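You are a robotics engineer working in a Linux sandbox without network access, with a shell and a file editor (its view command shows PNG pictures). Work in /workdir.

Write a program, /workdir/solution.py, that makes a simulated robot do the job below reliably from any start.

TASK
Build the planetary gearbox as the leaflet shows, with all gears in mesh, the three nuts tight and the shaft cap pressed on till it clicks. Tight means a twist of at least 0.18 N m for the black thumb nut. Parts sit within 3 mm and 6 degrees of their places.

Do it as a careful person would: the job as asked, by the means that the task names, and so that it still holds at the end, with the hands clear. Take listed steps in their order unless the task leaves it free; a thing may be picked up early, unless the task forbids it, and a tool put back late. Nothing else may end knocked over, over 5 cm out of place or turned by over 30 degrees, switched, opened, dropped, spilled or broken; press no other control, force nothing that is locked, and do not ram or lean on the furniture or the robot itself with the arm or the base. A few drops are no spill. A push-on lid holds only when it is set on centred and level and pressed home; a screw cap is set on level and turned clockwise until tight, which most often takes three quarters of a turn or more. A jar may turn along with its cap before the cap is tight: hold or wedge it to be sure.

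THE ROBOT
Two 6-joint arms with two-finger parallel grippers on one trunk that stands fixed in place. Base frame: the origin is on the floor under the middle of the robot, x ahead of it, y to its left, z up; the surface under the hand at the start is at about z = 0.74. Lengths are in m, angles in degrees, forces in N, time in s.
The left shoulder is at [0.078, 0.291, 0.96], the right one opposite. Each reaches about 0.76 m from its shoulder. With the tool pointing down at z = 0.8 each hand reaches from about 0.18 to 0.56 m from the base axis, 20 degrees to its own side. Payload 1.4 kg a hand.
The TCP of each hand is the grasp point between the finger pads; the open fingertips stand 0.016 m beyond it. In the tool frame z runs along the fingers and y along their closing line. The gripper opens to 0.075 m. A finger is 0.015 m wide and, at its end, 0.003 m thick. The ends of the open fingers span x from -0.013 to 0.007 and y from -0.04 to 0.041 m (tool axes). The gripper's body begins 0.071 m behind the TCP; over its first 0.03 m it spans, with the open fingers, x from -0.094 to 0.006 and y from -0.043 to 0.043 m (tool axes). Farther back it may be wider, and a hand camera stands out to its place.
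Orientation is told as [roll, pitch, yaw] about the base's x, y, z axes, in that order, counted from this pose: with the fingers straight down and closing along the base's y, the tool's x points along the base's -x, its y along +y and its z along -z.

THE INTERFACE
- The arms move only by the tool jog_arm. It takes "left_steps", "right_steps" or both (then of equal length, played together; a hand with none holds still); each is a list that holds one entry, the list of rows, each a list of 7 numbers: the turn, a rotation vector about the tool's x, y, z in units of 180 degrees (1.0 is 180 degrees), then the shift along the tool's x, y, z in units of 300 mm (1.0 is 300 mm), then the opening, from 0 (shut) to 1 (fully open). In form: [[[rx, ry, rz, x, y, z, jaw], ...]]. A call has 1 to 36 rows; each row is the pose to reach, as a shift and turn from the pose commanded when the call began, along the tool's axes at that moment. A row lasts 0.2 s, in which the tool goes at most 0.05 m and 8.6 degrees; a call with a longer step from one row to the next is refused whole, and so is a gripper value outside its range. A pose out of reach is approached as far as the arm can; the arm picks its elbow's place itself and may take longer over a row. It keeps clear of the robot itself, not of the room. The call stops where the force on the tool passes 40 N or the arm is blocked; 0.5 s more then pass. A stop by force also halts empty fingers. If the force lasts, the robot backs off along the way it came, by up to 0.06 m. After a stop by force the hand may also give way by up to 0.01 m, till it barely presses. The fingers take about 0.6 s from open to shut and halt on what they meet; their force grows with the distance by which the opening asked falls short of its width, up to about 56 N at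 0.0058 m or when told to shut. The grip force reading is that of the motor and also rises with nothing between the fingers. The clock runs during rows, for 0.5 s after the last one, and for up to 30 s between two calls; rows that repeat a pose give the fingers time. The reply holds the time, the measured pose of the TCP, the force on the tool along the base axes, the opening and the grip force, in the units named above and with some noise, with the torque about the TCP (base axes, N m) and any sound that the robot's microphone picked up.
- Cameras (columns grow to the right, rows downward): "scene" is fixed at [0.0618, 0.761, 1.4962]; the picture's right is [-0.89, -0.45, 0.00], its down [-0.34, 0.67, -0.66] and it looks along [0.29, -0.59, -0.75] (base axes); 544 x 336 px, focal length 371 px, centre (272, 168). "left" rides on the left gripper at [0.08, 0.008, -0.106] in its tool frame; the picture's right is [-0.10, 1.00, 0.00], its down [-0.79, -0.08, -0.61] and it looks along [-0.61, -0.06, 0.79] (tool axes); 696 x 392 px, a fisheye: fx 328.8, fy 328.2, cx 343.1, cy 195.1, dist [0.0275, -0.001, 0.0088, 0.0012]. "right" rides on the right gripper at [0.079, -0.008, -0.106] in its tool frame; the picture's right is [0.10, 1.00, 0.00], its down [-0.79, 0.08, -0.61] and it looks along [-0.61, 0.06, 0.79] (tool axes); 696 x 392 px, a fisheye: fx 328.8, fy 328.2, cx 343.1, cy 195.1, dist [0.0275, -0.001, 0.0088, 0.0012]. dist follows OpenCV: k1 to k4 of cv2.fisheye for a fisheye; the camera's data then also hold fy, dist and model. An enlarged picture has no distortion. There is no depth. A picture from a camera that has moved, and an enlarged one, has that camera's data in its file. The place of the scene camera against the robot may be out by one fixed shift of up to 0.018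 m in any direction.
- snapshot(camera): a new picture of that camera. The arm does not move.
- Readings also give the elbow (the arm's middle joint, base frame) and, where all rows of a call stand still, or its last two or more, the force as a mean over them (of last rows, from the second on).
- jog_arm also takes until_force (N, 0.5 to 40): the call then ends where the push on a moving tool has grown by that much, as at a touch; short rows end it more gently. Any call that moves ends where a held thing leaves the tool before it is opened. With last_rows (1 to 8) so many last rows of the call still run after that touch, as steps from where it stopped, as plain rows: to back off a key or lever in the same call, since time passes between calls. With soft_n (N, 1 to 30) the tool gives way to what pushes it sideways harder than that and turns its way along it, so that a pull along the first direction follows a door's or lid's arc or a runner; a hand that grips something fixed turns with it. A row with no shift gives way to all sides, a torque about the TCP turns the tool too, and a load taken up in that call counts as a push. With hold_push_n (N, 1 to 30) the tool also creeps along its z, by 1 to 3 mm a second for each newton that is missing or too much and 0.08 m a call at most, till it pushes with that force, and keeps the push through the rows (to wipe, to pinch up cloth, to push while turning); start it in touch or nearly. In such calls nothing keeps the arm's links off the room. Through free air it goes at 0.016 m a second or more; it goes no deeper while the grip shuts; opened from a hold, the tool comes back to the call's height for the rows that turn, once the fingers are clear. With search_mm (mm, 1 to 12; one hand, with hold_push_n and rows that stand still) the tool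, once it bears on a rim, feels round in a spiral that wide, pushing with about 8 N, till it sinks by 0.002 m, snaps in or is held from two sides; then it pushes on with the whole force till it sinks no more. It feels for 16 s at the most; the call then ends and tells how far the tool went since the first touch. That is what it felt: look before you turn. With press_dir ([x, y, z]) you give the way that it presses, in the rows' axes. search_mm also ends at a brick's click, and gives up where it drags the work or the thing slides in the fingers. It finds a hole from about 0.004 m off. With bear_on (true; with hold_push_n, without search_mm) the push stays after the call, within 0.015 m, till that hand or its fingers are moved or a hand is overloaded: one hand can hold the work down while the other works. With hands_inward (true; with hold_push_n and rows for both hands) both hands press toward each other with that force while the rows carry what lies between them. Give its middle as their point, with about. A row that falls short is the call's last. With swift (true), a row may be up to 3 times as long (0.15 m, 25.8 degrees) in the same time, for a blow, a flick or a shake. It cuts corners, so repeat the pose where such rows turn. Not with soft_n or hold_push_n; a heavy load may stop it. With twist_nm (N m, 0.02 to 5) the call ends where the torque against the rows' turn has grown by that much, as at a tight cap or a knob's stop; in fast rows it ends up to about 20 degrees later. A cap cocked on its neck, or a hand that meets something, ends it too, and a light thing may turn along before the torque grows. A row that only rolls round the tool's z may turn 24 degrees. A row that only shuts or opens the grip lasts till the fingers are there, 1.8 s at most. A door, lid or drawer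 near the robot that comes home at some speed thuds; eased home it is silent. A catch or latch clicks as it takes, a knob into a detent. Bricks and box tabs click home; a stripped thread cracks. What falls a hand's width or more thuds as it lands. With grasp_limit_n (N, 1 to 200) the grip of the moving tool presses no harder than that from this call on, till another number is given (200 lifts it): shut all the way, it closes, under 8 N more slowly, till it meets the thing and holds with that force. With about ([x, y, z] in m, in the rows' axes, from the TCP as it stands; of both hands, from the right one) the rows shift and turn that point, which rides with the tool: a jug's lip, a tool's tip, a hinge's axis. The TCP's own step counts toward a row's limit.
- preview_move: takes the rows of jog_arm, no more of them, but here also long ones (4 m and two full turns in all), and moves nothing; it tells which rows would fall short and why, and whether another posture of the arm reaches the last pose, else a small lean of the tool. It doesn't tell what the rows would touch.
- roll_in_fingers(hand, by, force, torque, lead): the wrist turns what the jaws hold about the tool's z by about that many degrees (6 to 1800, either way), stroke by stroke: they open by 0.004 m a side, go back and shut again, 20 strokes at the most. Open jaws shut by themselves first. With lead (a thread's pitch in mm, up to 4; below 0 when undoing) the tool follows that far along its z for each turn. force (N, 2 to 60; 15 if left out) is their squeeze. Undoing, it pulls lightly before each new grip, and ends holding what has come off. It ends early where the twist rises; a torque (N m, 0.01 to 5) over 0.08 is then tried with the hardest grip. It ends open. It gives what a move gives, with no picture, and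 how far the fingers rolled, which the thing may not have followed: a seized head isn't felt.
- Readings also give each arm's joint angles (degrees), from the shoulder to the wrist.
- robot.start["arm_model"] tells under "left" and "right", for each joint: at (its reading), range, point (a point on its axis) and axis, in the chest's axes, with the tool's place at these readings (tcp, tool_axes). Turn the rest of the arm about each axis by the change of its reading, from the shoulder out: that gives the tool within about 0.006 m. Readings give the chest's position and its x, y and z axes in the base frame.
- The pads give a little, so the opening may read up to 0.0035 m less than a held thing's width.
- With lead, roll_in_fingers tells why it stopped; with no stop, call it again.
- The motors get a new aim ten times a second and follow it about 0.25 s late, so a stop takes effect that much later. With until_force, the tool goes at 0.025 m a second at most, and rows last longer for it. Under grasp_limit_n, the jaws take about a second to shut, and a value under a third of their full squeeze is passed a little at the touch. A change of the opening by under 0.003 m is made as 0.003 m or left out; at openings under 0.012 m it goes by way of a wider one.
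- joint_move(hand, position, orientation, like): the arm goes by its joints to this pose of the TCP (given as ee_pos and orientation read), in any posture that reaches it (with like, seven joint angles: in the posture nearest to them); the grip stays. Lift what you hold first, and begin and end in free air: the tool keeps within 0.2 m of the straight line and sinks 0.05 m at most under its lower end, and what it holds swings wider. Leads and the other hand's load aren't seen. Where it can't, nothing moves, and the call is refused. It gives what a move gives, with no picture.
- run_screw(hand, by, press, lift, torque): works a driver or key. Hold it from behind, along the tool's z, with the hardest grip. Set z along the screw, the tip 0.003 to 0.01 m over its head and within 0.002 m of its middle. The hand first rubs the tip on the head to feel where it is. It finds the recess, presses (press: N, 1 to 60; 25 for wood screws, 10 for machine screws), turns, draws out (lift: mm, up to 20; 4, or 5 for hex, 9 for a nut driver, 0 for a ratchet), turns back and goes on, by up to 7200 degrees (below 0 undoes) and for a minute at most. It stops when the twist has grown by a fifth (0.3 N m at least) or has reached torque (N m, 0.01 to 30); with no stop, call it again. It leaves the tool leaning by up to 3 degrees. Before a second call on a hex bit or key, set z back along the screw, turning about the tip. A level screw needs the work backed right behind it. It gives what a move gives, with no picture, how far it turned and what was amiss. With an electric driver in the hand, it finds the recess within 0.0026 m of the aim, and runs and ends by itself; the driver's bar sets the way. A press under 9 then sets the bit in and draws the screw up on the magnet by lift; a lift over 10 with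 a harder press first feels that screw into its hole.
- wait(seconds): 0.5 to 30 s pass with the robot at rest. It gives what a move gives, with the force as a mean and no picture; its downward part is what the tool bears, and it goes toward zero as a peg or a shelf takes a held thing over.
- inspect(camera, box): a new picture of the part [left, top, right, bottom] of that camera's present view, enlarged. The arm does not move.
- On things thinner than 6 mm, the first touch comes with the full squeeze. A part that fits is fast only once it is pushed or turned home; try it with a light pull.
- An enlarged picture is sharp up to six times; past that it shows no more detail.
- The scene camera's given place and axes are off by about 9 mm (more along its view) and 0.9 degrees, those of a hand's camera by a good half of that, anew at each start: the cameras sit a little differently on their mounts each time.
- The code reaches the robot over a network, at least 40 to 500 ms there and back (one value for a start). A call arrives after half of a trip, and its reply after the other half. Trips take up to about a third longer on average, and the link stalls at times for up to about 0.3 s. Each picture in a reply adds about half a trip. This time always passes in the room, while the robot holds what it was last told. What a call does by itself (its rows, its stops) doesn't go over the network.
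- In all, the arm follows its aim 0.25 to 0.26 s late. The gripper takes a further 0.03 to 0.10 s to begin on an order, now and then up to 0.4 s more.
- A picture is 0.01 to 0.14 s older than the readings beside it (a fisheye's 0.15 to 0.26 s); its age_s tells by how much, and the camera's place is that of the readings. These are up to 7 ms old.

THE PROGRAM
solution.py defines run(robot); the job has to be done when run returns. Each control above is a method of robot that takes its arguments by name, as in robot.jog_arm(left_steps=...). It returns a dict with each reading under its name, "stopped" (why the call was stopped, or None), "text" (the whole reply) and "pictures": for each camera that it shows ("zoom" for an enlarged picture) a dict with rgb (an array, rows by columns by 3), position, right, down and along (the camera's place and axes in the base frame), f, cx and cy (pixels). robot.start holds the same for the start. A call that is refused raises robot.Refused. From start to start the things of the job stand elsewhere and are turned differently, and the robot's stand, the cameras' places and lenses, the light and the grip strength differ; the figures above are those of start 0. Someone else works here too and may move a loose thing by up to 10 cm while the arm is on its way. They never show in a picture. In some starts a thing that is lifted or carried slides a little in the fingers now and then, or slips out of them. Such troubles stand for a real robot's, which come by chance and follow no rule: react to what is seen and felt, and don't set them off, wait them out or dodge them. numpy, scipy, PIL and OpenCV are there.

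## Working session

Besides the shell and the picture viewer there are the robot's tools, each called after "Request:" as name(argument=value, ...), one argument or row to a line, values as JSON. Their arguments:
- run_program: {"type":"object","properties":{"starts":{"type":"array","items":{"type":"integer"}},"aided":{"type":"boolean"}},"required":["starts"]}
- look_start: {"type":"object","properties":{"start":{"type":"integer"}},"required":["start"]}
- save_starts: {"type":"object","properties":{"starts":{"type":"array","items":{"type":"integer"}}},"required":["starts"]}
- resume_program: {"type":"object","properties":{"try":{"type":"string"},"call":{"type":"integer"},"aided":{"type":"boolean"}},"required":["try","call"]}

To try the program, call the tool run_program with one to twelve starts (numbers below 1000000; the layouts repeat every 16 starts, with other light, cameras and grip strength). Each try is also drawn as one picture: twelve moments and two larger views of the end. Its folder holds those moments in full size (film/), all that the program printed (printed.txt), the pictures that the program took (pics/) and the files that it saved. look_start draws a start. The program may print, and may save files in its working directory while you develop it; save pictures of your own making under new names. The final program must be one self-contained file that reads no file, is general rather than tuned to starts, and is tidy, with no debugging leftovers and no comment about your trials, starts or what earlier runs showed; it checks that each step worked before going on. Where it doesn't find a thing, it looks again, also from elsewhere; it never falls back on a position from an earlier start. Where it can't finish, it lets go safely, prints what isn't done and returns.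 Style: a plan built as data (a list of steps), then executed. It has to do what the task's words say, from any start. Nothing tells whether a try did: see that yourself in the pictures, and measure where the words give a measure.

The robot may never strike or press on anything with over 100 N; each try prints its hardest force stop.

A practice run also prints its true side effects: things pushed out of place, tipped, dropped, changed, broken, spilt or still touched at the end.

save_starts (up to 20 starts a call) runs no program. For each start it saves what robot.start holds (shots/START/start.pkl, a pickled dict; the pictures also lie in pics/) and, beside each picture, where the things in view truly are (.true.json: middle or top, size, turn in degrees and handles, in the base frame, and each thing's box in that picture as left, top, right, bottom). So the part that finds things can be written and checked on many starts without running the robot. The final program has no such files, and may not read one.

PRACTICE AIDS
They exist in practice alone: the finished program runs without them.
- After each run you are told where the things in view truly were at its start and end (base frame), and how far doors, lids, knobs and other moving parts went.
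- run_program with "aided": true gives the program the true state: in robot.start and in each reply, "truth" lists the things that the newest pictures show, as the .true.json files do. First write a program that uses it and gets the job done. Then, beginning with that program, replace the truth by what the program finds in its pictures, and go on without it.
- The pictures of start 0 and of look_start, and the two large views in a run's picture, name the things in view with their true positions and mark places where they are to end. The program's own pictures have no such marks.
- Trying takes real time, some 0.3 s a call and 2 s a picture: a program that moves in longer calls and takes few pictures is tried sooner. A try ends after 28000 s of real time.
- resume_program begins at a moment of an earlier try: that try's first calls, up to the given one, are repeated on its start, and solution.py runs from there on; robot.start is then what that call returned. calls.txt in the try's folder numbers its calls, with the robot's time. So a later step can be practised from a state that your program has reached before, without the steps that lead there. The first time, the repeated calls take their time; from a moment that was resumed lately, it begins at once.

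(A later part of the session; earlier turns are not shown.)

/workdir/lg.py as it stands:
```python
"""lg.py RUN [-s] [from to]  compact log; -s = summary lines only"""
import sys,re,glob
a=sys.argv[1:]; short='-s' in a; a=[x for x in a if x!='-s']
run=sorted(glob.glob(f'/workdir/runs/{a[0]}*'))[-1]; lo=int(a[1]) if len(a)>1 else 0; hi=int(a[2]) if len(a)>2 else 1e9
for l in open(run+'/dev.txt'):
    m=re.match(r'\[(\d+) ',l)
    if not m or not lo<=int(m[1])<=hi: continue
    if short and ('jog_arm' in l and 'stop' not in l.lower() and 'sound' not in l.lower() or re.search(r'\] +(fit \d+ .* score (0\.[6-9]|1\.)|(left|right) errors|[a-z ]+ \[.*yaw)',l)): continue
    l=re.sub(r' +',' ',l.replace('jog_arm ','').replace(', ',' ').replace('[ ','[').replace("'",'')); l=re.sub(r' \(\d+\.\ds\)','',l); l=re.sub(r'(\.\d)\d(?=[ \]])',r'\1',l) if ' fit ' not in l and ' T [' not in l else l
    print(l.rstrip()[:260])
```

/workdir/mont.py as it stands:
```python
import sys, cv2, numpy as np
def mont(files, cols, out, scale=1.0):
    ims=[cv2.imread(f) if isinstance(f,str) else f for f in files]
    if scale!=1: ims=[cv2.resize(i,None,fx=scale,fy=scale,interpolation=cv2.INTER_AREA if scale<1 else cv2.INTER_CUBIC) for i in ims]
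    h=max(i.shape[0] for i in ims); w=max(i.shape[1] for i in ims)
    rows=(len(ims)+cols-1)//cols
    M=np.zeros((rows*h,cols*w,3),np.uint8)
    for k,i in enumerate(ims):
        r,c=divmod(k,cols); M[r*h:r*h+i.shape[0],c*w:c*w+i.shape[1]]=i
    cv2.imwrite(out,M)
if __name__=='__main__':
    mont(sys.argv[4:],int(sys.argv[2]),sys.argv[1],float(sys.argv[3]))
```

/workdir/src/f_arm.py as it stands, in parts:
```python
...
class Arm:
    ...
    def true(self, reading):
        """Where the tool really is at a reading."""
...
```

View /workdir/runs/028_start16/film.png

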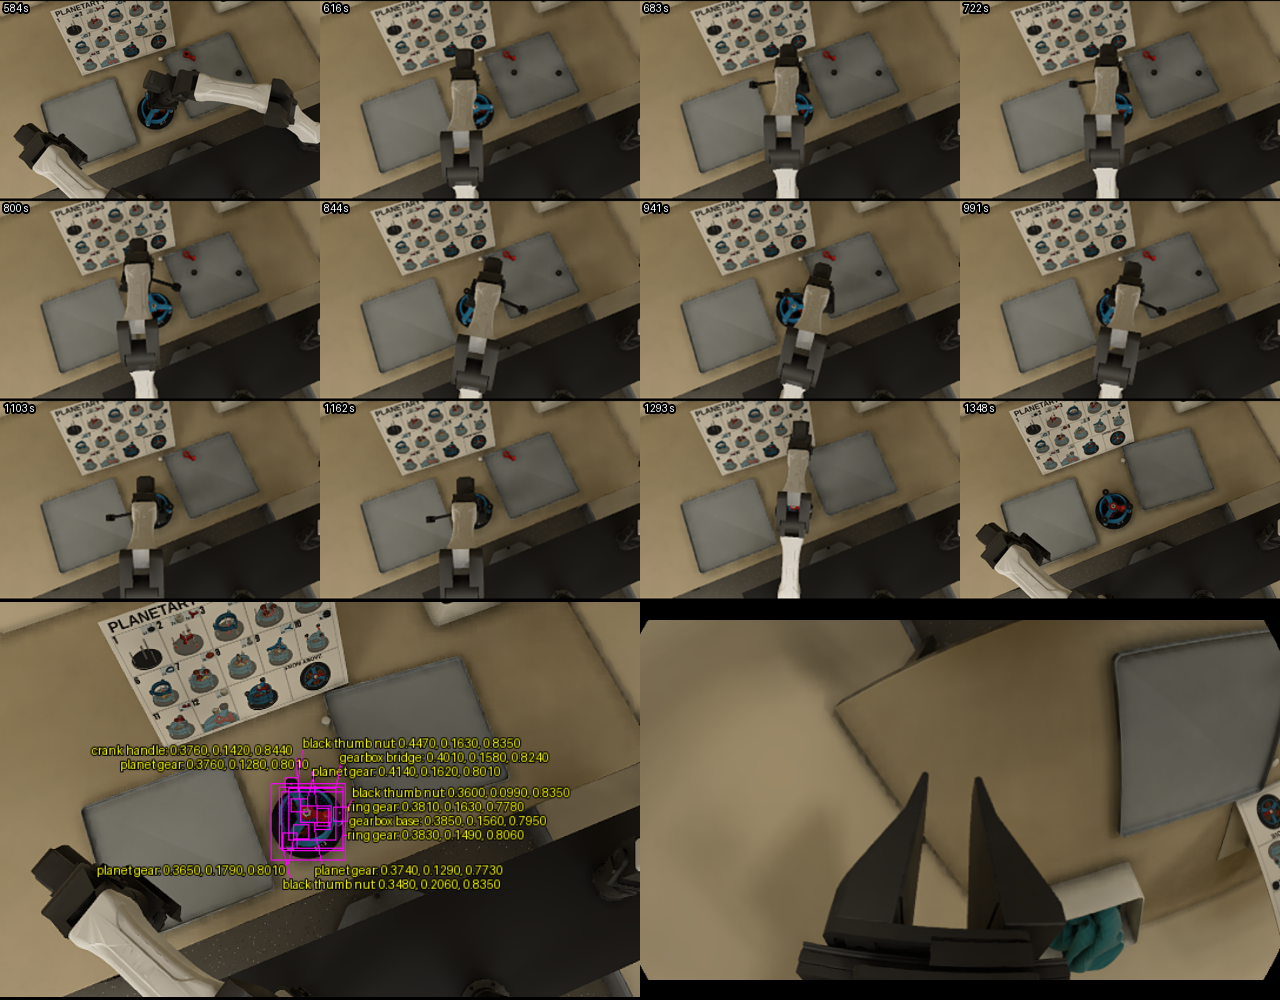

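```bash
cd /workdir && python lg.py 028_start16 628 656 | grep -v ' lag ' | cut -c1-220 | head -60; ls runs/028_start16/fits | grep cap; python lg.py 028_start16 413 430 | grep -E 'left [0-9]' | cut -c1-200
```

```text
[628 1261s] fit 491 r base score 0.75 n 1518 d [0.12 0.84 0.47 0.06 -0.01 0.06] at [387.62 158.2 739.68] yaw 6.4
[628 1261s] fit 492 r sun score 0.82 n 176 d [-0.09 -0.25 0.24 -0.29 -0.12 0.63] at [387.14 157.55 791.58] yaw -32.6
[628 1261s] fit 493 r crank score 0.80 n 292 d [0.6 -0.15 0.35 -0.01 0.1 -0.43] at [386.92 157.22 827.67] yaw -123.1
[628 1261s] sits crank [0.0 -0.1 -0.0 -0.0 0.0 0. ]
[628 1261s] STEP 24 the cap on the shaft
[628 1261s] WAY (cap left 28) cost 2.6
[629 1268s] right 17 [270.8 -434.8 965.4] [-2.6 2.2 -27.9] F [-2.9 2.3 -0.9] T [-0.06 -0.03 -0.03] gap 22.1 0.1
[630 1272s] left 21 [576.7 43.1 799.1] [0.6 -31.1 -25.4] F [-2.3 1.4 0.7] T [0.01 0.01 0.06] gap 33.4 0.1
[631 1272s] fit 494 l cap score 0.69 n 213 d [4.38 0.28 -2.41 0.02 -0.01 0.07] at [589.1 48.7 738.61] yaw -10.5
[632 1275s] left 8 {until_force: 30} [588.3 38. 775.7] [0.1 -33.1 -25.4] F [-7.0 3.7 13.2] T [-0.06 0.24 -0.06] gap 33.4 0.1
[633 1276s] left 1 [589.6 30.4 776.2] [-1.4 -34.1 -25.4] F [-3.5 0.3 10.8] T [0.05 0.13 0.0] gap 0.0 38.2
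[634 1277s] left 1 [594.8 36.4 776.5] [0.4 -34.7 -25.2] F [1.1 -0.9 9.7] T [-0.14 0.2 -0.02] gap 32.9 0.1
[635 1280s] left 13 [589.5 44.6 887. ] [2.3 -31.8 -25.6] F [-1.8 0.8 0.8] T [-0.04 0.02 -0.03] gap 33.1 0.1
[635 1280s] TROUBLE Trouble(the grip on the cap missed)
[635 1280s] STEP 24 the cap on the shaft 1
[636 1281s] left 1 [589.1 44.8 886.2] [2.2 -31.8 -25.2] F [-3.6 2.4 -0.7] T [-0.04 -0.03 -0.02] gap 41.0 0.0
[637 1282s] left 3 [589.4 44.8 896. ] [2.2 -32.0 -25.2] F [-5.5 4.4 -0.8] T [-0.03 -0.02 -0.01] gap 41.0 0.1
[638 1285s] left 8 [399.1 131.3 892. ] [0.8 7.9 -24.6] F [4.7 -1.9 0.1] T [0.07 0.01 0.01] gap 41.0 0.2
[639 1285s] fit 495 l base score 0.65 n 1954 d [-0.79 0.89 0.47 -0.01 0.25 0.1 ] at [386.69 158.4 739.75] yaw 6.5
[639 1285s] fit 496 l base score 0.65 n 1953 d [-0.82 0.87 0.54 -0.03 0.28 0.1 ] at [386.66 158.38 739.81] yaw 6.5
[639 1285s] WAY (cap left 28) cost 2.9
[640 1293s] left 14 [576.9 41.9 797.5] [0.7 -30.8 -26.1] F [-2.2 0.6 0.8] T [0.03 0.04 0.01] gap 33.1 0.0
[641 1293s] fit 497 l cap score 0.71 n 213 d [1.39 -0.77 -0.74 0.03 -0.01 -1.5 ] at [588.83 48.02 738.7 ] yaw -12.0
[642 1296s] left 8 {until_force: 30} [584.8 36.5 775.8] [0.4 -32.4 -27.6] F [0.5 0.3 13.6] T [-0.09 0.31 -0.05] gap 33.1 0.0
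[643 1297s] left 1 [585.6 29.9 776.4] [-1.0 -33.3 -27.6] F [-4.6 1.5 10.2] T [0.03 0.12 -0.01] gap 0.0 43.0
[644 1298s] left 1 [591. 35.3 776.7] [0.9 -33.9 -27.5] F [-4.1 2.8 9.9] T [-0.12 0.12 -0.04] gap 32.9 0.0
[645 1301s] left 13 [588.9 41.8 885. ] [2.5 -31.7 -27.6] F [-0.3 0.4 0.0] T [-0.05 0.0 -0.05] gap 33.1 0.1
[645 1301s] TROUBLE Trouble(the grip on the cap missed)
[645 1301s] STEP 24 the cap on the shaft 2
[646 1302s] left 1 [587.6 43.4 881.5] [2.5 -31.3 -27.6] F [6.7 -3.7 1.2] T [0.01 0.0 0.03] gap 41.0 0.0
[647 1303s] left 4 [589.7 41.5 900.4] [2.5 -32.0 -27.7] F [-7.0 3.6 -1.7] T [-0.03 -0.05 -0.04] gap 41.0 0.1
[648 1306s] left 10 [399.8 132.8 896.4] [0.7 7.2 -24.6] F [0.7 -1.0 -1.2] T [0.02 0.02 0.0] gap 41.0 0.0
[649 1306s] fit 498 l base score 0.63 n 1931 d [-0.26 1.05 0.58 0.02 0.21 0.04] at [387.06 158.86 739.88] yaw 6.5
[649 1306s] fit 499 l base score 0.63 n 1933 d [-0.3 1.04 0.65 0.01 0.24 0.04] at [387.02 158.85 739.95] yaw 6.5
[649 1306s] WAY (cap left 28) cost 3.0
[650 1313s] left 14 [582.2 38.9 804.4] [1.2 -31.3 -27.9] F [1.2 -0.9 1.4] T [0.01 0.01 0.04] gap 33.1 0.0
[651 1313s] fit 500 l cap score 0.70 n 213 d [-7.14 -2.84 -0.42 0.01 0.02 6.91] at [580.36 47.29 738.98] yaw -5.1
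[652 1316s] left 8 {until_force: 30} [574.1 36.1 776.7] [0.4 -31.7 -20.7] F [-1.4 1.3 10.0] T [-0.12 0.19 -0.09] gap 32.9 0.1
[653 1317s] left 1 [576.4 34.6 777.2] [0.1 -32.3 -20.8] F [-2.1 1.3 7.2] T [0.07 0.11 -0.02] gap 0.0 43.7
[654 1319s] left 1 [577.6 33.6 779.2] [0.0 -32.5 -20.8] F [-5.4 3.0 1.8] T [0.03 -0.05 0.0] gap 33.1 0.0
[655 1322s] left 12 [574.7 36.3 888.3] [0.3 -31.7 -20.6] F [7.7 -3.5 0.6] T [-0.01 -0.07 0.01] gap 33.1 0.0
[655 1322s] TROUBLE Trouble(the grip on the cap missed)
[655 1322s] STEP 24 the cap on the shaft 3
[656 1322s] left 1 [575.4 36.2 888.9] [0.4 -31.5 -20.6] F [3.0 -1.4 0.6] T [0.0 -0.03 -0.02] gap 41.0 0.1
0494_c631_cap_0.69.jpg
0497_c641_cap_0.71.jpg
0500_c651_cap_0.70.jpg
0503_c661_cap_0.72.jpg
[413 770s] left 3 {twist_nm: 0.3} [446.4 152.7 852.8] [-1.9 -11.8 42.7] F [3.5 -1.8 1.1] T [-0.06 -0.19 0.07] gap 24.2 56.0
[414 772s] left 4 {swift: True} [448.4 151.1 852.9] [-2.5 -11.2 57.4] F [-3.3 1.2 0.1] T [-0.01 0.0 0.0] gap 46.3 0.0
[415 773s] left 1 [446.7 152.1 853. ] [-2.1 -11.2 57.1] F [0.5 -0.4 0.8] T [0.03 -0.08 0.0] gap 24.2 56.3
[416 775s] left 5 [446. 151.3 851.1] [-2.3 -11.2 57.1] F [1.7 -1.1 18.2] T [0.22 0.23 0.03] gap 24.5 55.7
[417 779s] left 9 {twist_nm: 0.3} [445.8 152.1 850.7] [-1.8 -11.9 28.4] F [-2.9 0.4 14.1] T [0.16 -0.05 0.16] gap 24.5 56.1
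[418 782s] left 8 {swift: True} [447.9 153.1 853.6] [-2.6 -11.5 57.2] F [-3.3 1.5 0.1] T [-0.03 0.0 -0.03] gap 46.3 0.1
[420 784s] left 1 [447.3 153.3 853.5] [-2.6 -11.5 57.3] F [4.6 -1.8 3.0] T [0.25 0.35 -0.06] gap 24.2 56.0
[421 786s] left 5 [446.8 152.7 851.4] [-2.5 -11.5 57.0] F [1.7 -0.5 16.9] T [0.16 0.2 0.06] gap 24.2 56.7
[422 789s] left 9 {twist_nm: 0.3} [447. 151.7 853.2] [-2.2 -11.9 36.0] F [3.2 -0.5 2.9] T [-0.07 -0.01 -0.03] gap 24.5 55.8 stopped in row 7 (left hand): the torque grew by the amount asked; the comma
[423 791s] left 7 {swift: True} [447.5 151.6 846.3] [-2.4 -11.4 56.6] F [3.0 -1.3 0.8] T [-0.02 -0.02 0.03] gap 46.3 0.0
[425 793s] left 1 [449.6 154.9 846.3] [-2.1 -12.5 56.4] F [-2.1 3.8 0.3] T [-0.02 -0.12 -0.09] gap 24.2 56.1
[426 794s] left 5 [449.5 155.2 844.1] [-2.4 -12.6 56.5] F [3.6 0.0 14.8] T [0.19 0.4 -0.04] gap 24.2 56.3
[427 796s] left 9 {twist_nm: 0.3} [450.5 155.6 845.8] [-2.6 -12.9 50.6] F [-3.5 1.9 1.5] T [0.14 0.34 -0.09] gap 24.2 55.7 stopped in row 3 (left hand): the torque grew by the amount asked; the comman
[428 798s] left 7 {swift: True} [445.6 151. 847.7] [-2.3 -11.2 55.8] F [-0.2 0.3 -0.4] T [0.05 0.0 -0.03] gap 46.3 0.0
[430 800s] left 6 [445.7 151.3 889.6] [-2.2 -11.1 55.8] F [0.7 -0.7 -0.9] T [0.02 -0.01 -0.05] gap 46.3 0.1
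```

```bash
cd /workdir && python mont.py /tmp/m.png 2 0.8 runs/028_start16/fits/0494* runs/028_start16/fits/0500* runs/027_start19/fits/0205* runs/027_start19/fits/0206* && python - <<'E'
import json,glob
for s in range(16):
    d=json.load(open(sorted(glob.glob(f'/workdir/shots/{s}/pics/*scene.true.json'))[0]))
    things=d if isinstance(d,list) else d.get('things',d)
    print(s,[ (t['name'],t.get('middle',t.get('top')),t.get('size')) for t in things if 'cap' in t['name'] or 'tray' in t['name']])
E
```

```text
0 []
1 []
2 []
3 []
4 []
5 []
6 []
7 []
8 []
9 []
10 []
11 []
12 []
13 []
14 []
15 []
```

View /tmp/m.png

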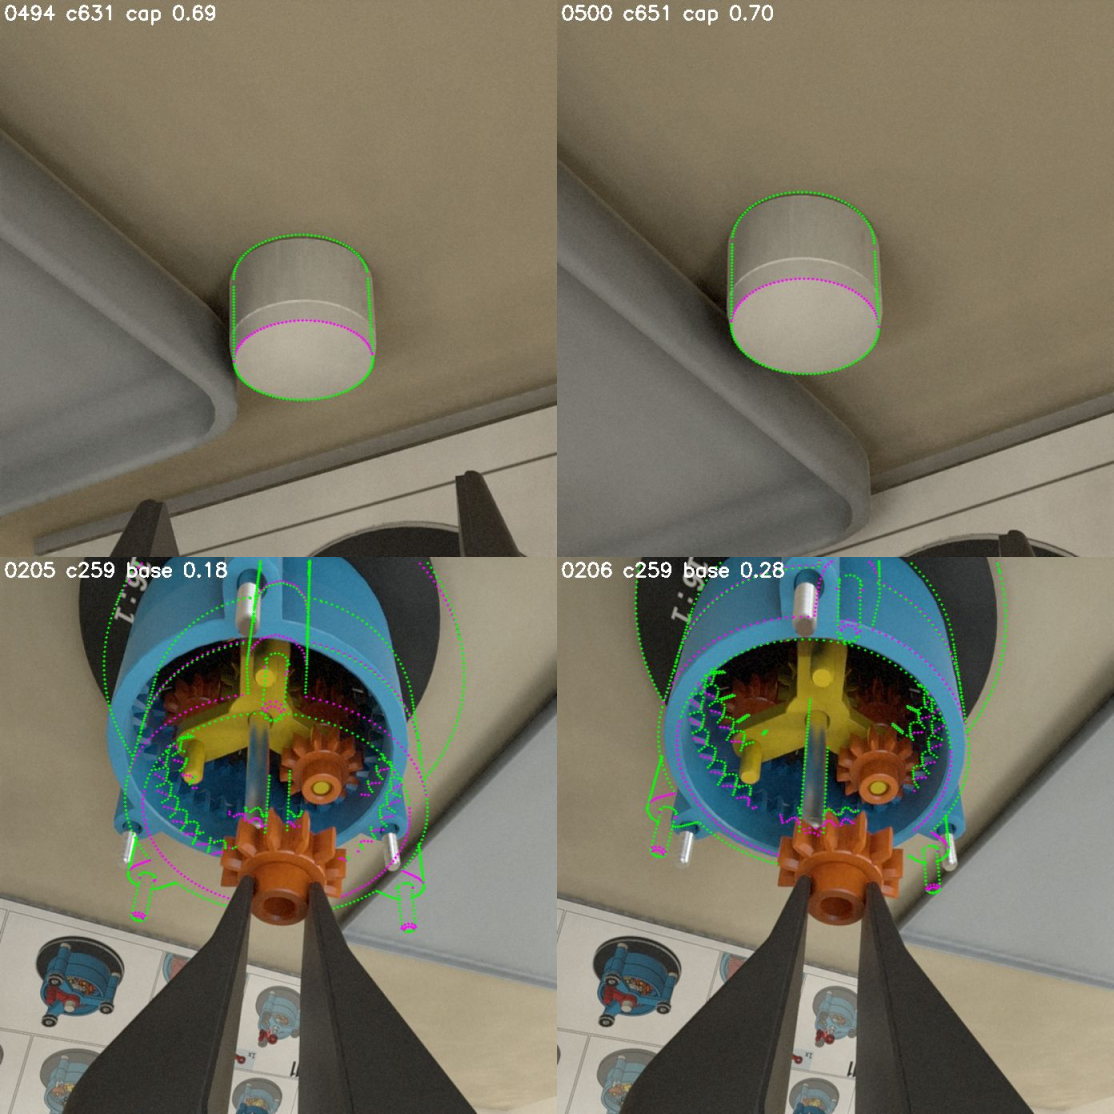

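```bash
cd /workdir && grep -E 'fit [0-9]+ r |right errors|mount|STEP' runs/027_start19/dev.txt | sed -E 's/ +/ /g; s/\([0-9.]+s\)//' | cut -c1-230 | awk 'NR<=60 || /^\[2[5-9]|^\[30/' | head -90
```

```text
[0 0s] STEP 0 finding the parts 
[4 4s] mount right [ 0.98 0.18 5.93 -0.36 0.02 -0.15]
[7 7s] fit 1 r ring score 0.18 n 915 d [ 32.57 37.55 4.77 2.67 -1.47 -12.1 ] at [ 519.98 -137.72 747.27] yaw -12.1 
[7 7s] fit 2 r bridge score 0.96 n 682 d [-24.79 0.27 21.8 3.47 -6.51 3.14] at [ 471.36 -173.68 764.3 ] yaw 3.1 
[7 7s] fit 3 r bridge score 0.96 n 682 d [ 0.09 0. 21.73 3.33 -6.72 0.01] at [ 471.45 -173.67 764.23] yaw 3.2 
[8 7s] fit 4 r nut score 0.79 n 240 d [-5.01 -5.4 6.96 0.2 -0.02 10.92] at [425.56 -11.2 749.46] yaw 10.9 
[8 7s] fit 5 r nut score 0.79 n 240 d [-0. -0. 6.96 0.2 -0.06 0.01] at [425.56 -11.21 749.46] yaw 10.9 
[9 7s] fit 6 r planet score 0.76 n 541 d [ 1.12 2.66 1. 0.19 -0.28 4.8 ] at [353.57 -13.23 743.5 ] yaw 4.8 
[9 7s] fit 7 r planet score 0.76 n 541 d [ 0.01 0.01 0.98 0.17 -0.29 -0. ] at [353.58 -13.22 743.48] yaw 4.8 
[10 7s] fit 8 r planet score 0.75 n 558 d [ 0.35 4.36 0.59 0.19 -0.06 -4.21] at [285.6 -4.46 743.09] yaw -4.2 
[10 7s] fit 9 r planet score 0.76 n 558 d [ 0. 0.02 0.57 0.2 -0.05 -0. ] at [285.6 -4.45 743.07] yaw -4.2 
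[11 7s] fit 10 r planet score 0.74 n 567 d [ 1.14 3.6 0.62 0.05 -0.2 -8.31] at [348.27 -81.84 743.12] yaw -8.3 
[11 7s] fit 11 r planet score 0.74 n 567 d [ 0. 0.01 0.61 0.07 -0.19 -0. ] at [348.27 -81.84 743.11] yaw -8.3 
[12 7s] fit 12 r planet score 0.78 n 588 d [ 1.81 2.58 0.57 0.14 -0.06 -17.25] at [280.41 -72.8 743.07] yaw -17.2 
[12 7s] fit 13 r planet score 0.78 n 588 d [-0. 0.01 0.56 0.15 -0.03 0. ] at [280.41 -72.79 743.06] yaw -17.2 
[13 7s] fit 14 r planet score 0.80 n 608 d [ 1.56 1.59 0.44 -0.01 -0.18 8.67] at [ 343.04 -149.92 742.94] yaw 8.7 
[13 7s] fit 15 r planet score 0.80 n 608 d [ 0. 0. 0.43 -0.04 -0.17 -0. ] at [ 343.05 -149.92 742.93] yaw 8.7 
[14 7s] fit 16 r planet score 0.76 n 629 d [ 0.72 2.1 0.46 0.05 -0.12 -0.22] at [ 275.21 -140.9 742.96] yaw -0.2 
[14 7s] fit 17 r planet score 0.76 n 629 d [ 0. 0. 0.46 0.05 -0.12 -0. ] at [ 275.21 -140.9 742.96] yaw -0.2 
[15 7s] fit 18 r spacer score 0.45 n 239 d [ 2.19 0.4 16.2 -0.18 0.04 -16.61] at [ 276.24 -214.12 758.7 ] yaw -16.6 
[15 7s] fit 19 r sun score 0.78 n 608 d [ 0.3 -0.65 2.4 -0.07 0.1 -4.22] at [ 272.45 -215.23 744.9 ] yaw -4.2 
[15 7s] fit 20 r cap score 0.62 n 208 d [ 2.52 0.07 8.04 -0.27 -0.18 -4.58] at [ 276.26 -214.46 750.54] yaw -4.6 
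[15 7s] fit 21 r sun score 0.78 n 608 d [ 0. -0. 2.4 -0.07 0.1 -0. ] at [ 272.45 -215.23 744.9 ] yaw -4.2 
[16 7s] fit 22 r nut score 0.79 n 256 d [ -1.84 2.52 4.92 -0.12 -0.08 -19.51] at [ 332.88 -236.44 747.42] yaw -19.5 
[16 7s] fit 23 r nut score 0.79 n 256 d [-0. 0. 4.93 -0.09 -0.13 -0. ] at [ 332.88 -236.44 747.43] yaw -19.5 
[17 7s] fit 24 r spacer score 0.59 n 224 d [-53.51 -2.13 44.83 0.02 -0.5 18.42] at [ 508.83 -205.18 787.33] yaw 18.4 
[17 7s] fit 25 r cap score 0.81 n 216 d [ -5.68 -0.19 0.51 0.19 0.55 -17.37] at [ 554.47 -203.33 743.01] yaw -17.4 
[17 7s] fit 26 r cap score 0.80 n 216 d [-0.25 -0.14 0.76 -0.08 0.54 -0.33] at [ 554.18 -203.39 743.26] yaw -17.7 
[18 7s] fit 27 r spacer score 0.66 n 123 d [ 15.16 -24.07 -0.71 0.04 0.11 -14.22] at [282.19 -67.58 741.79] yaw -14.2 
[19 7s] fit 28 r spacer score 0.27 n 224 d [ 2.25 -26.03 15.02 0.08 -0.08 3.55] at [415.37 -19.08 757.52] yaw 3.6 
[20 7s] fit 29 r spacer score 0.55 n 117 d [ 8.26 34.04 4.93 0.02 -0.01 -15.11] at [279.78 -74.58 747.43] yaw -15.1 
[22 20s] fit 30 r bridge score 0.94 n 652 d [ 0.33 2.95 0.33 -0.95 0.56 -0.15] at [ 430.29 -191.4 739.65] yaw 3.6 
[22 20s] fit 31 r nut score 0.68 n 257 d [-0.18 0.27 0.98 -0.08 -0.06 0.21] at [ 337.72 -236.88 744.73] yaw -17.4 
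[22 20s] fit 32 r cap score 0.38 n 40 d [-0.41 0.53 -0.55 -0.15 0.07 0.66] at [ 556.99 -196.38 742.07] yaw -16.4 
[24 23s] fit 33 r bridge score 0.95 n 677 d [0.32 1.2 3.28 0.48 0.11 0.04] at [ 433.15 -190.9 742.5 ] yaw 5.6 
[24 23s] fit 34 r cap score 0.42 n 216 d [ 0.82 -1.12 -1.17 0.18 0.18 -1.03] at [ 557.91 -194.61 741.42] yaw -17.6 
[26 27s] fit 35 r bridge score 0.89 n 686 d [ 0.11 3.34 1.87 0.46 -0.15 0.07] at [ 432.02 -188.06 741.64] yaw 6.9 
[26 27s] fit 36 r planet score 0.40 n 572 d [-1.34 0.78 2.21 -0.09 0.02 -0.06] at [ 341.29 -150.44 744.3 ] yaw 12.5 
[26 27s] fit 37 r nut score 0.00 n 0 d [-0.17 -0.18 0.19 0. 0. 0. ] at [417.53 -7.97 744.46] yaw 14.2 
[26 27s] fit 38 r cap score 0.51 n 129 d [ 0.41 -1.39 -0.59 0.11 0.21 -0.4 ] at [ 557.71 -191.95 741.96] yaw -16.7 
[28 30s] fit 39 r bridge score 0.87 n 695 d [-0. 1.59 -0.84 0.46 0.02 0.1 ] at [ 431.75 -187.58 739.93] yaw 7.9 
[28 30s] fit 40 r planet score 0.85 n 166 d [-2.58 -1.63 -1.53 -0.42 0.07 0.02] at [340.27 -83.79 740.99] yaw -4.4 
[28 30s] fit 41 r planet score 0.81 n 611 d [-1.78 0.4 -1.89 0.22 0.07 -0.11] at [ 339.6 -150.2 740.76] yaw 12.9 
[28 30s] fit 42 r planet score 0.84 n 298 d [-0.54 1.94 -3.11 -0.01 -0.1 -0.04] at [340.22 -12.7 740.23] yaw 8.9 
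[28 30s] fit 43 r nut score 0.81 n 244 d [-0.23 -1.63 0.7 -0.19 0.05 0. ] at [415.62 -7.6 744.45] yaw 14.8 
[28 30s] fit 44 r nut score 0.69 n 256 d [ 0.58 0.03 -0.61 0.09 0.01 0.01] at [ 339.19 -236.47 743.94] yaw -14.8 
[32 39s] mount left [ 1.9 2.79 -3.88 -0.44 0.09 0.12]
[57 80s] fit 68 r base score 0.29 n 1186 d [-11.88 20.11 9.37 0.73 0.7 0.29] at [374.57 192.45 750.11] yaw -38.2 
[57 80s] fit 69 r base score 0.77 n 1159 d [-12.19 21.65 24.83 2.83 1.28 0.32] at [375.29 193.86 765.57] yaw -38.2 
[62 89s] left errors [ 5.16 4.23 -0.26 -0.34 -1.22 -0.66 -0.25 1.05 -0.13 3.23 -1.41 -3. 0.93 -0.13] sd [4.44 4.74 1.96 0.16 0.24 0.42 0.28 0.26 0.37 0.32 0.18 0.43 0.24 0.79] mount [ 1.96 2.99 -3.82 -0.34 0.03 0.11] [0.74 0.56 0.
[62 89s] right errors [12.01 1.35 -4.02 -0.95 -2.16 -0.02 0.02 2.55 0.65 5.9 -0.19 -4.01 0.88 1.1 ] sd [4.4 4.41 2.03 0.21 0.28 0.31 0.27 0.32 0.44 0.38 0.18 0.49 0.24 0.85] mount [ 1.48 -0.92 6.21 -0.35 -0.2 -0.26] [0.75 0.56 0.4
[62 89s] STEP 1 standing the base within reach 
[75 113s] STEP 2 a spacer on a post 
[90 141s] STEP 3 a spacer on a post 
[107 179s] STEP 4 a spacer on a post 
[124 216s] STEP 5 the red carrier on the shaft 
[139 244s] STEP 6 the lower ring gear 
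[154 277s] STEP 7 a lower planet 
[174 312s] STEP 8 a lower planet 
[189 342s] STEP 9 a lower planet 
[251 467s] STEP 13 an upper planet 
[254 480s] fit 203 r planet score 0.24 n 508 d [-0.41 0.72 -0.15 0.1 0.06 -0.01] at [ 339.94 -148.23 744.21] yaw 11.5 
[254 480s] fit 204 r planet score 0.64 n 526 d [-2.79 -5.81 -3.28 0.03 0.43 -0.85] at [ 338.91 -155.11 741.08] yaw 10.6 
[259 492s] fit 205 r base score 0.18 n 1466 d [ 0.39 0.03 0.35 0.04 -0.03 -0.57] at [336.66 165.96 741.87] yaw -39.7 
[259 492s] fit 206 r base score 0.28 n 1361 d [ 0.28 -17.09 -13.33 -1.16 -0.64 -10.39] at [325.79 152.81 728.11] yaw -49.5 
[259 492s] STEP 13 an upper planet 1
[283 545s] STEP 14 an upper planet 
[286 559s] fit 222 r planet score 0.71 n 512 d [-0.41 1.44 -2.21 0.15 0.52 0.42] at [ 342.47 -148.5 740.32] yaw 9.1 
[291 570s] fit 223 r base score 0.18 n 1398 d [-0.06 0.04 0.15 -0.01 0.01 -0.24] at [336.03 165.35 741.72] yaw -39.3 
[291 570s] fit 224 r base score 0.50 n 1312 d [ 2.15 -15.73 -16.82 -1.46 -0.91 -0.24] at [327.83 151.79 724.68] yaw -39.3 
[291 570s] STEP 14 an upper planet 1
[303 609s] fit 227 r planet score 0.71 n 513 d [-0.06 -0.44 -1.49 0.1 0.5 -0.12] at [ 343.11 -150.31 741.04] yaw 8.6 
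[308 621s] fit 228 r base score 0.19 n 1398 d [ 0.38 -0.11 0.39 -0.03 -0.05 0.18] at [336.23 165.06 742.05] yaw -38.9 
[308 621s] fit 229 r base score 0.26 n 1324 d [ 0.05 -16.65 -13.6 -1.18 -0.27 -10.4 ] at [325.56 152.49 727.99] yaw -49.5 
[308 621s] STEP 14 an upper planet 2
```

```bash
cd /workdir && python mont.py /tmp/m.png 3 0.6 runs/027_start19/fits/{0002,0030,0068,0069,0204,0224}* && python lg.py 027_start19 52 75 | grep -v ' lag ' | cut -c1-210 | head -64
```

```text
[52 68s] fit 65 l base score 0.86 n 838 d [ 5.98 2.03 -2.64 -0.12 0.05 -38.52] at [372.16 169.49 739.86] yaw -38.5
[52 68s] fit 66 l base score 0.86 n 838 d [0. 0. -2.65 -0.12 0.01 -0. ] at [372.16 169.48 739.85] yaw -38.5
[53 73s] left 8 [373.6 160.8 954.5] [-1.5 1.6 -24.4] F [-3.3 0.3 -0.8] T [0.01 -0.05 0.03] gap 74.9 0.0
[54 73s] fit 67 l base score 0.82 n 1115 d [-1.49 -1.19 0.15 -0.14 0.11 -0.01] at [370.54 169.78 740.86] yaw -38.6
[55 76s] left 11 [275.5 445.1 965.5] [-0.1 -3.2 28.0] F [-3.4 -2.2 -2.0] T [0.08 -0.04 -0.01] gap 74.9 0.0
[56 80s] right 18 [331.1 144. 955.5] [3.2 -22.3 50.7] F [-5.7 -10.0 -3.1] T [0.05 -0.05 -0.03] gap 74.9 0.0
[57 80s] fit 68 r base score 0.29 n 1186 d [-11.88 20.11 9.37 0.73 0.7 0.29] at [374.57 192.45 750.11] yaw -38.2
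[57 80s] fit 69 r base score 0.77 n 1159 d [-12.19 21.65 24.83 2.83 1.28 0.32] at [375.29 193.86 765.57] yaw -38.2
[58 86s] right 17 [281.1 -457.5 970.8] [-0.9 -7.5 -34.1] F [-2.3 1.6 -0.7] T [-0.04 -0.01 -0.03] gap 74.9 0.1
[59 89s] left 13 [374.1 103.9 953.8] [-2.4 -12.5 -9.9] F [-3.9 1.5 -2.2] T [-0.08 -0.02 0.04] gap 74.9 0.1
[61 89s] fit 70 l crank score 0.82 n 421 d [-9.7 21.4 6.47 0.12 -0.27 -68.4 ] at [474.73 -14.04 748.97] yaw -68.4
[61 89s] fit 71 l crank score 0.83 n 421 d [-0.19 -0.1 6.71 0.29 -0.03 0.05] at [474.56 -13.9 749.21] yaw -68.4
[62 89s] fit 72 l nut score 0.87 n 241 d [-4.97 7.51 8.48 -0.09 -0.2 -15.39] at [413.29 -58.61 750.98] yaw -15.4
[62 89s] fit 73 l nut score 0.87 n 241 d [-0.01 0.02 8.5 -0.04 -0.22 0.01] at [413.28 -58.59 751. ] yaw -15.4
[62 89s] left errors [5.1 4.2 -0.2 -0.3 -1.2 -0.6 -0.2 1.0 -0.1 3.2 -1.4 -3. 0.9 -0.1] sd [4.4 4.7 1.9 0.1 0.2 0.4 0.2 0.2 0.3 0.3 0.1 0.4 0.2 0.7] mount [1.9 2.9 -3.8 -0.3 0.0 0.1] [0.7 0.5 0.4 0.1 0.2 0.3]
[62 89s] right errors [12.0 1.3 -4.0 -0.9 -2.1 -0.0 0.0 2.5 0.6 5.9 -0.1 -4.0 0.8 1.1 ] sd [4.4 4.4 2.0 0.2 0.2 0.3 0.2 0.3 0.4 0.3 0.1 0.4 0.2 0.8] mount [1.4 -0.9 6.2 -0.3 -0.2 -0.2] [0.7 0.5 0.4 0.1 0.2 0.3]
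[62 89s] bridge [429.9 -191.3 736.8] yaw 7.0 [4.3 4.3 0.8 0.1 0.1 0.4]
[62 89s] nut [417.0 -10.1 739.5] yaw 13.8 [4.4 4.3 0.8 0.1 0.1 0.7]
[62 89s] planet [342.2 -17.5 740.0] yaw 7.9 [4.4 4.3 0.8 0.1 0.1 0.4]
[62 89s] planet [274.5 -13.0 740.9] yaw -1.0 [4.4 4.4 1.4 0.1 0.1 0.5]
[62 89s] planet [340.9 -85.4 740.8] yaw -5.1 [4.3 4.3 0.8 0.1 0.1 0.4]
[62 89s] planet [273.4 -80.4 741.3] yaw -14.0 [4.3 4.4 1.4 0.1 0.1 0.5]
[62 89s] planet [339.7 -152.9 741.6] yaw 11.9 [4.3 4.3 0.8 0.1 0.1 0.4]
[62 89s] planet [272.4 -147.7 741.5] yaw 3.0 [4.3 4.3 1.4 0.1 0.1 0.5]
[62 89s] sun [274.4 -221.2 741.2] yaw -1.0 [4.3 4.3 1.8 0.1 0.1 0.5]
[62 89s] nut [336.1 -239.0 742.5] yaw -16.1 [4.3 4.3 0.9 0.1 0.1 0.5]
[62 89s] cap [556.4 -193.7 738.3] yaw -16.2 [4.5 4.6 1.4 0.1 0.1 3.8]
[62 89s] ring [454.0 530.5 745.0] yaw -1.2 [4.8 4.5 1.0 0.1 0.1 0.4]
[62 89s] ring [306.3 524.5 745.7] yaw -29.3 [4.7 4.5 1.1 0.1 0.1 0.4]
[62 89s] yellow carrier [469.1 363.3 746.6] yaw 43.8 [4.4 4.6 1.0 0.1 0.1 0.4]
[62 89s] red carrier [299.8 361.8 745.1] yaw -51.3 [4.4 4.4 1.3 0.1 0.1 0.4]
[62 89s] spacer [357.8 429.4 742.7] yaw 6.2 [4.6 4.4 2.0 0.1 0.1 3.4]
[62 89s] spacer [396.0 331.1 742.7] yaw 24.2 [4.5 4.5 2.0 0.1 0.1 3.4]
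[62 89s] spacer [378.9 380.2 742.7] yaw 4.8 [4.6 4.4 2.0 0.1 0.1 3.3]
[62 89s] base [374.7 180.9 745.9 ] yaw -39.2 [4.5 4.4 1.0 0.1 0.1 0.4]
[62 89s] crank [474.0 -13.6 745.9] yaw -68.3 [4.5 5.2 1.4 0.1 0.1 0.5]
[62 89s] nut [414.4 -60.1 746.8] yaw -15.4 [5.1 4.8 1.7 0.1 0.1 0.8]
[62 89s] sizes {base: 0.0 spacer: -0.0 red carrier: -0.0 yellow carrier: 0.0 ring: -0.1 planet: 0.2 sun: 0.0 bridge: -0.0 nut: -0.0 crank: -0.0 cap: -0.05}
[62 89s] missing []
[62 89s] STEP 1 standing the base within reach
[63 93s] left 8 [337.6 154.6 963.3] [-2.2 6.7 -27.7] F [-3.4 0.7 -0.4] T [0.01 -0.01 0.01] gap 74.9 0.0
[64 93s] WAY (base left 10) cost 0.0
[65 97s] left 16 [379.2 172.3 896.5] [-3.1 -10.1 49.1] F [0.9 -0.4 0.1] T [-0.05 0.04 -0.05] gap 22.6 0.0
[66 97s] fit 74 l base score 0.88 n 900 d [2.27 -6.66 -2.2 -0.22 0.35 0.53] at [372.29 174.35 743.63] yaw -38.6
[67 101s] left 9 {until_force: 30} [378. 164.2 852.2] [-3.2 -10.0 49.6] F [-0.4 1.0 0.8] T [0.01 0.06 -0.02] gap 22.6 0.0
[68 102s] left 1 [377.6 165.2 851.6] [-2.6 -9.8 49.7] F [1.2 -1.1 2.3] T [0.0 -0.01 0.03] gap 7.4 56.0
[69 103s] left 4 [375.8 165.7 861.3] [-2.3 -9.7 49.6] F [0.4 0.1 -9.0] T [-0.09 -0.07 0.01] gap 7.4 56.0
[70 105s] left 5 [340.8 154.8 861.7] [-2.1 -9.4 49.5] F [2.7 -0.6 -8.2] T [-0.05 -0.02 0.01] gap 7.4 55.7
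[71 106s] left 6 [341.3 154.7 852.5] [-2.4 -9.4 49.7] F [-0.2 0.7 -2.4] T [-0.15 -0.19 0.04] gap 7.4 56.0
[72 108s] left 1 [341.6 154.9 852.6] [-2.4 -9.4 49.7] F [-2.0 1.4 -1.8] T [0.06 0.05 0.01] gap 15.6 0.1
[73 109s] left 5 [341.4 155.8 888.8] [-2.7 -9.5 49.8] F [0.6 -0.7 -1.4] T [-0.03 -0.02 0.0] gap 15.6 0.2
[74 113s] left 16 [359.5 142.4 896.5] [-2.3 7.1 -26.8] F [-3.0 1.6 0.4] T [-0.01 -0.05 0.0] gap 15.6 0.1
[75 113s] fit 75 l base score 0.82 n 1091 d [-0.81 -1.45 -1.41 0.28 0.05 -0.25] at [335.76 167.88 744.49] yaw -39.2
[75 113s] STEP 2 a spacer on a post
[75 113s] WAY (spacer left 10) cost 1.9
```

View /tmp/m.png

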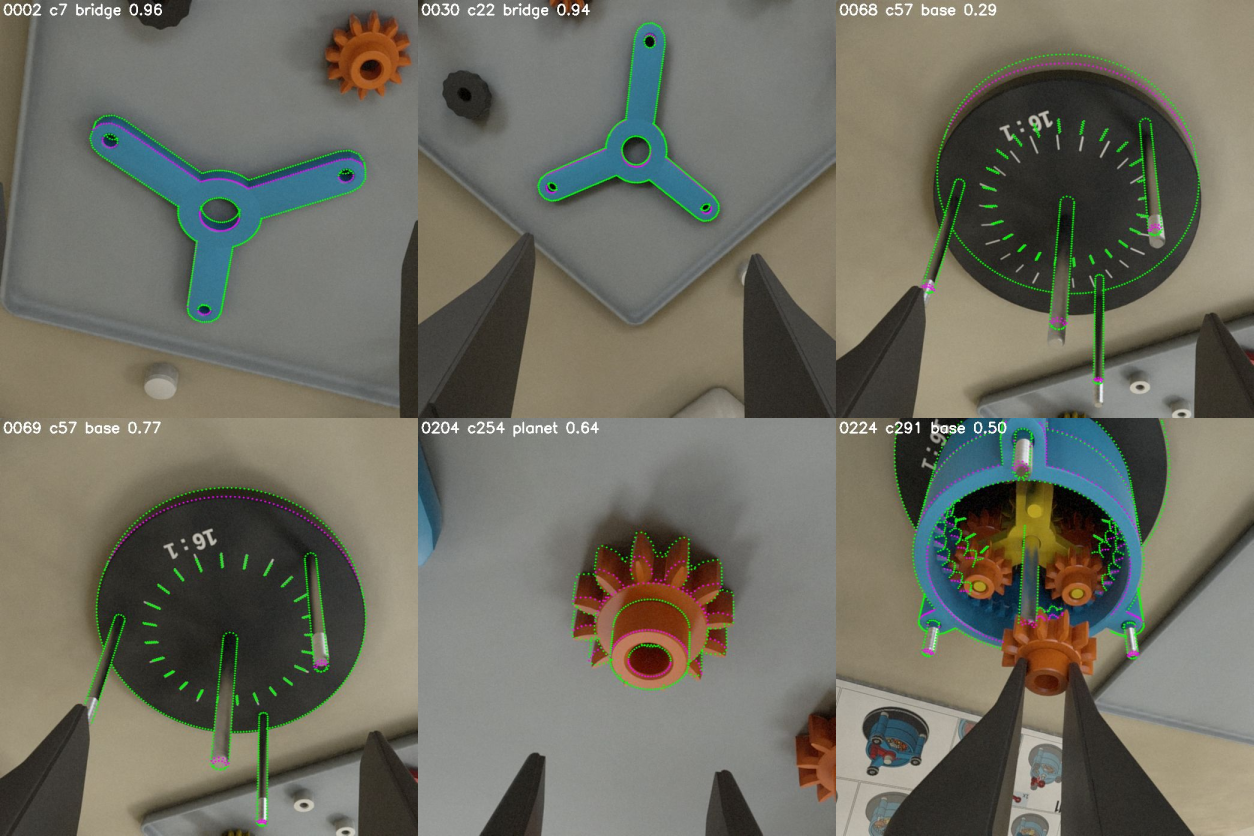

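```bash
cd /workdir && grep -E '^\[(55|56|57|58) ' runs/027_start19/dev.txt | cut -c1-420; sed -n '54,60p' runs/027_start19/calls.txt | cut -c1-300; ls runs/027_start19/pics | sed -n '1,200p' | grep -n -E '^05[5-9]|^0?3[0-9]' | head -20; for r in 027_start20 027_start21 027_start22 014_start16; do grep -E 'r base score' runs/$r/dev.txt | head -2 | cut -c1-200;  grep -B3 -m1 -E 'r base score' runs/$r/dev.txt | grep -E 'lag|jog' | cut -c1-200; done
```

```text
[55 76s]    jog_arm left 11  [275.5 445.1 965.5] [-0.1, -3.2, 28.0] F [-3.4, -2.2, -2.0] T [0.08, -0.04, -0.01] gap 74.9 0.0 
[55 76s]      lag [ 0.92 -2.77 -0.28] [0.09 0.15 0.13] trim [0. 0.]
[56 80s]    jog_arm right 18  [331.1 144.  955.5] [3.2, -22.3, 50.7] F [-5.7, -10.0, -3.1] T [0.05, -0.05, -0.03] gap 74.9 0.0 
[56 80s]      lag [ 0.17  2.49 -1.45] [ 0.46 -0.12 -0.16] trim [0. 0.]
[57 80s] fit 68 r base score 0.29 n 1186 d [-11.88  20.11   9.37   0.73   0.7    0.29] at [374.57 192.45 750.11] yaw -38.2 (0.4s)
[57 80s] fit 69 r base score 0.77 n 1159 d [-12.19  21.65  24.83   2.83   1.28   0.32] at [375.29 193.86 765.57] yaw -38.2 (0.9s)
[58 86s]    jog_arm right 17  [ 281.1 -457.5  970.8] [-0.9, -7.5, -34.1] F [-2.3, 1.6, -0.7] T [-0.04, -0.01, -0.03] gap 74.9 0.1 
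[58 86s]      lag [-2.56 -1.65  1.23] [-0.28 -0.05 -0.01] trim [0. 0.]
54 72.8 s inspect
55 75.9 s jog_arm
56 80.1 s jog_arm
57 80.2 s inspect
58 85.5 s jog_arm
59 88.7 s jog_arm
60 88.8 s snapshot
43:030_zoom.json
44:030_zoom.png
45:032_zoom.json
46:032_zoom.png
47:037_zoom.json
48:037_zoom.png
49:039_left.json
50:039_left.png
69:056_zoom.json
70:056_zoom.png
71:058_zoom.json
72:058_zoom.png
[55 88s] fit 76 r base score 0.84 n 1175 d [ 0.28 16.42 -0.35  0.36 -0.07  0.28] at [504.21 110.43 739.78] yaw 50.1 (0.3s)
[179 339s] fit 153 r base score 0.78 n 1637 d [ 1.66 -0.03  0.02 -0.07 -0.26  0.02] at [347.62 101.9  739.29] yaw 49.7 (0.5s)
[53 85s]      lag [ 1.92  3.36 -2.83] [ 0.18 -0.17 -0.25] trim [0. 0.]
[54 88s]    jog_arm right 16  [438.2  41.5 975.1] [-1.0, -23.0, 41.2] F [-4.6, -2.8, -2.5] T [0.02, -0.04, -0.02] gap 75.0 0.0 
[54 88s]      lag [ 1.62 -0.58  2.79] [ 0.2  -0.18 -0.36] trim [0. 0.]
[53 93s] fit 64 r base score 0.85 n 1173 d [ 7.64  7.24  1.01  0.22  0.62 -0.2 ] at [586.03 158.1  741.03] yaw -49.5 (0.4s)
[51 88s]      lag [-0.96  0.78 -0.7 ] [ 0.27  0.07 -0.02] trim [0. 0.]
[52 93s]    jog_arm right 18  [464.3  72.  944.6] [1.0, -27.8, 40.7] F [-2.1, -2.7, -0.6] T [-0.04, 0.02, -0.02] gap 75.0 0.1 
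[52 93s]      lag [-0.39 -0.61  1.46] [-0.03  0.17 -0.29] trim [0. 0.]
[54 102s] fit 74 r base score 0.84 n 1179 d [-6.43  2.91  1.2   0.61  0.63 -0.16] at [483.57  92.13 741.44] yaw -22.3 (0.4s)
[202 428s] fit 155 r base score 0.78 n 1605 d [-0.74  1.29  0.31  0.06  0.05  0.  ] at [421.44  92.06 739.88] yaw -22.2 (0.6s)
[52 98s]      lag [-0.9  -0.38  1.31] [ 0.16 -0.24  0.12] trim [0. 0.]
[53 102s]    jog_arm right 16  [421.8  33.  934.2] [1.6, -18.5, 42.3] F [-4.1, -3.2, -1.8] T [-0.02, 0.0, -0.02] gap 75.0 0.2 
[53 102s]      lag [-1.67 -0.29  0.86] [-0.06  0.02 -0.16] trim [0. 0.]
[289 500s] fit 300 r base score 0.74 n 356 d [-0.6   0.91  1.32  0.03  0.08  0.06] at [381.66 152.37 740.26] yaw 9.9 (0.2s)
[289 500s] fit 301 r base score 0.74 n 356 d [-0.6   0.9   1.32  0.01  0.09  0.07] at [381.66 152.36 740.26] yaw 10.0 (0.9s)
[286 492s]    jog_arm right 1  [ 403.7 -151.   771.1] [-3.5, -21.2, -59.1] F [-1.2, -0.7, 1.4] T [-0.03, 0.05, 0.0] gap 14.4 55.3 
[287 494s]    jog_arm right 12  [ 404.6 -152.7  888.8] [-3.5, -21.2, -59.1] F [-0.6, 0.0, -1.9] T [0.02, 0.02, 0.01] gap 14.4 56.2 
[288 500s]    jog_arm right 27  [380.  111.1 889.4] [-0.8, -17.7, 74.5] F [3.0, 2.2, 0.4] T [-0.02, -0.01, -0.01] gap 14.4 55.8 
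```

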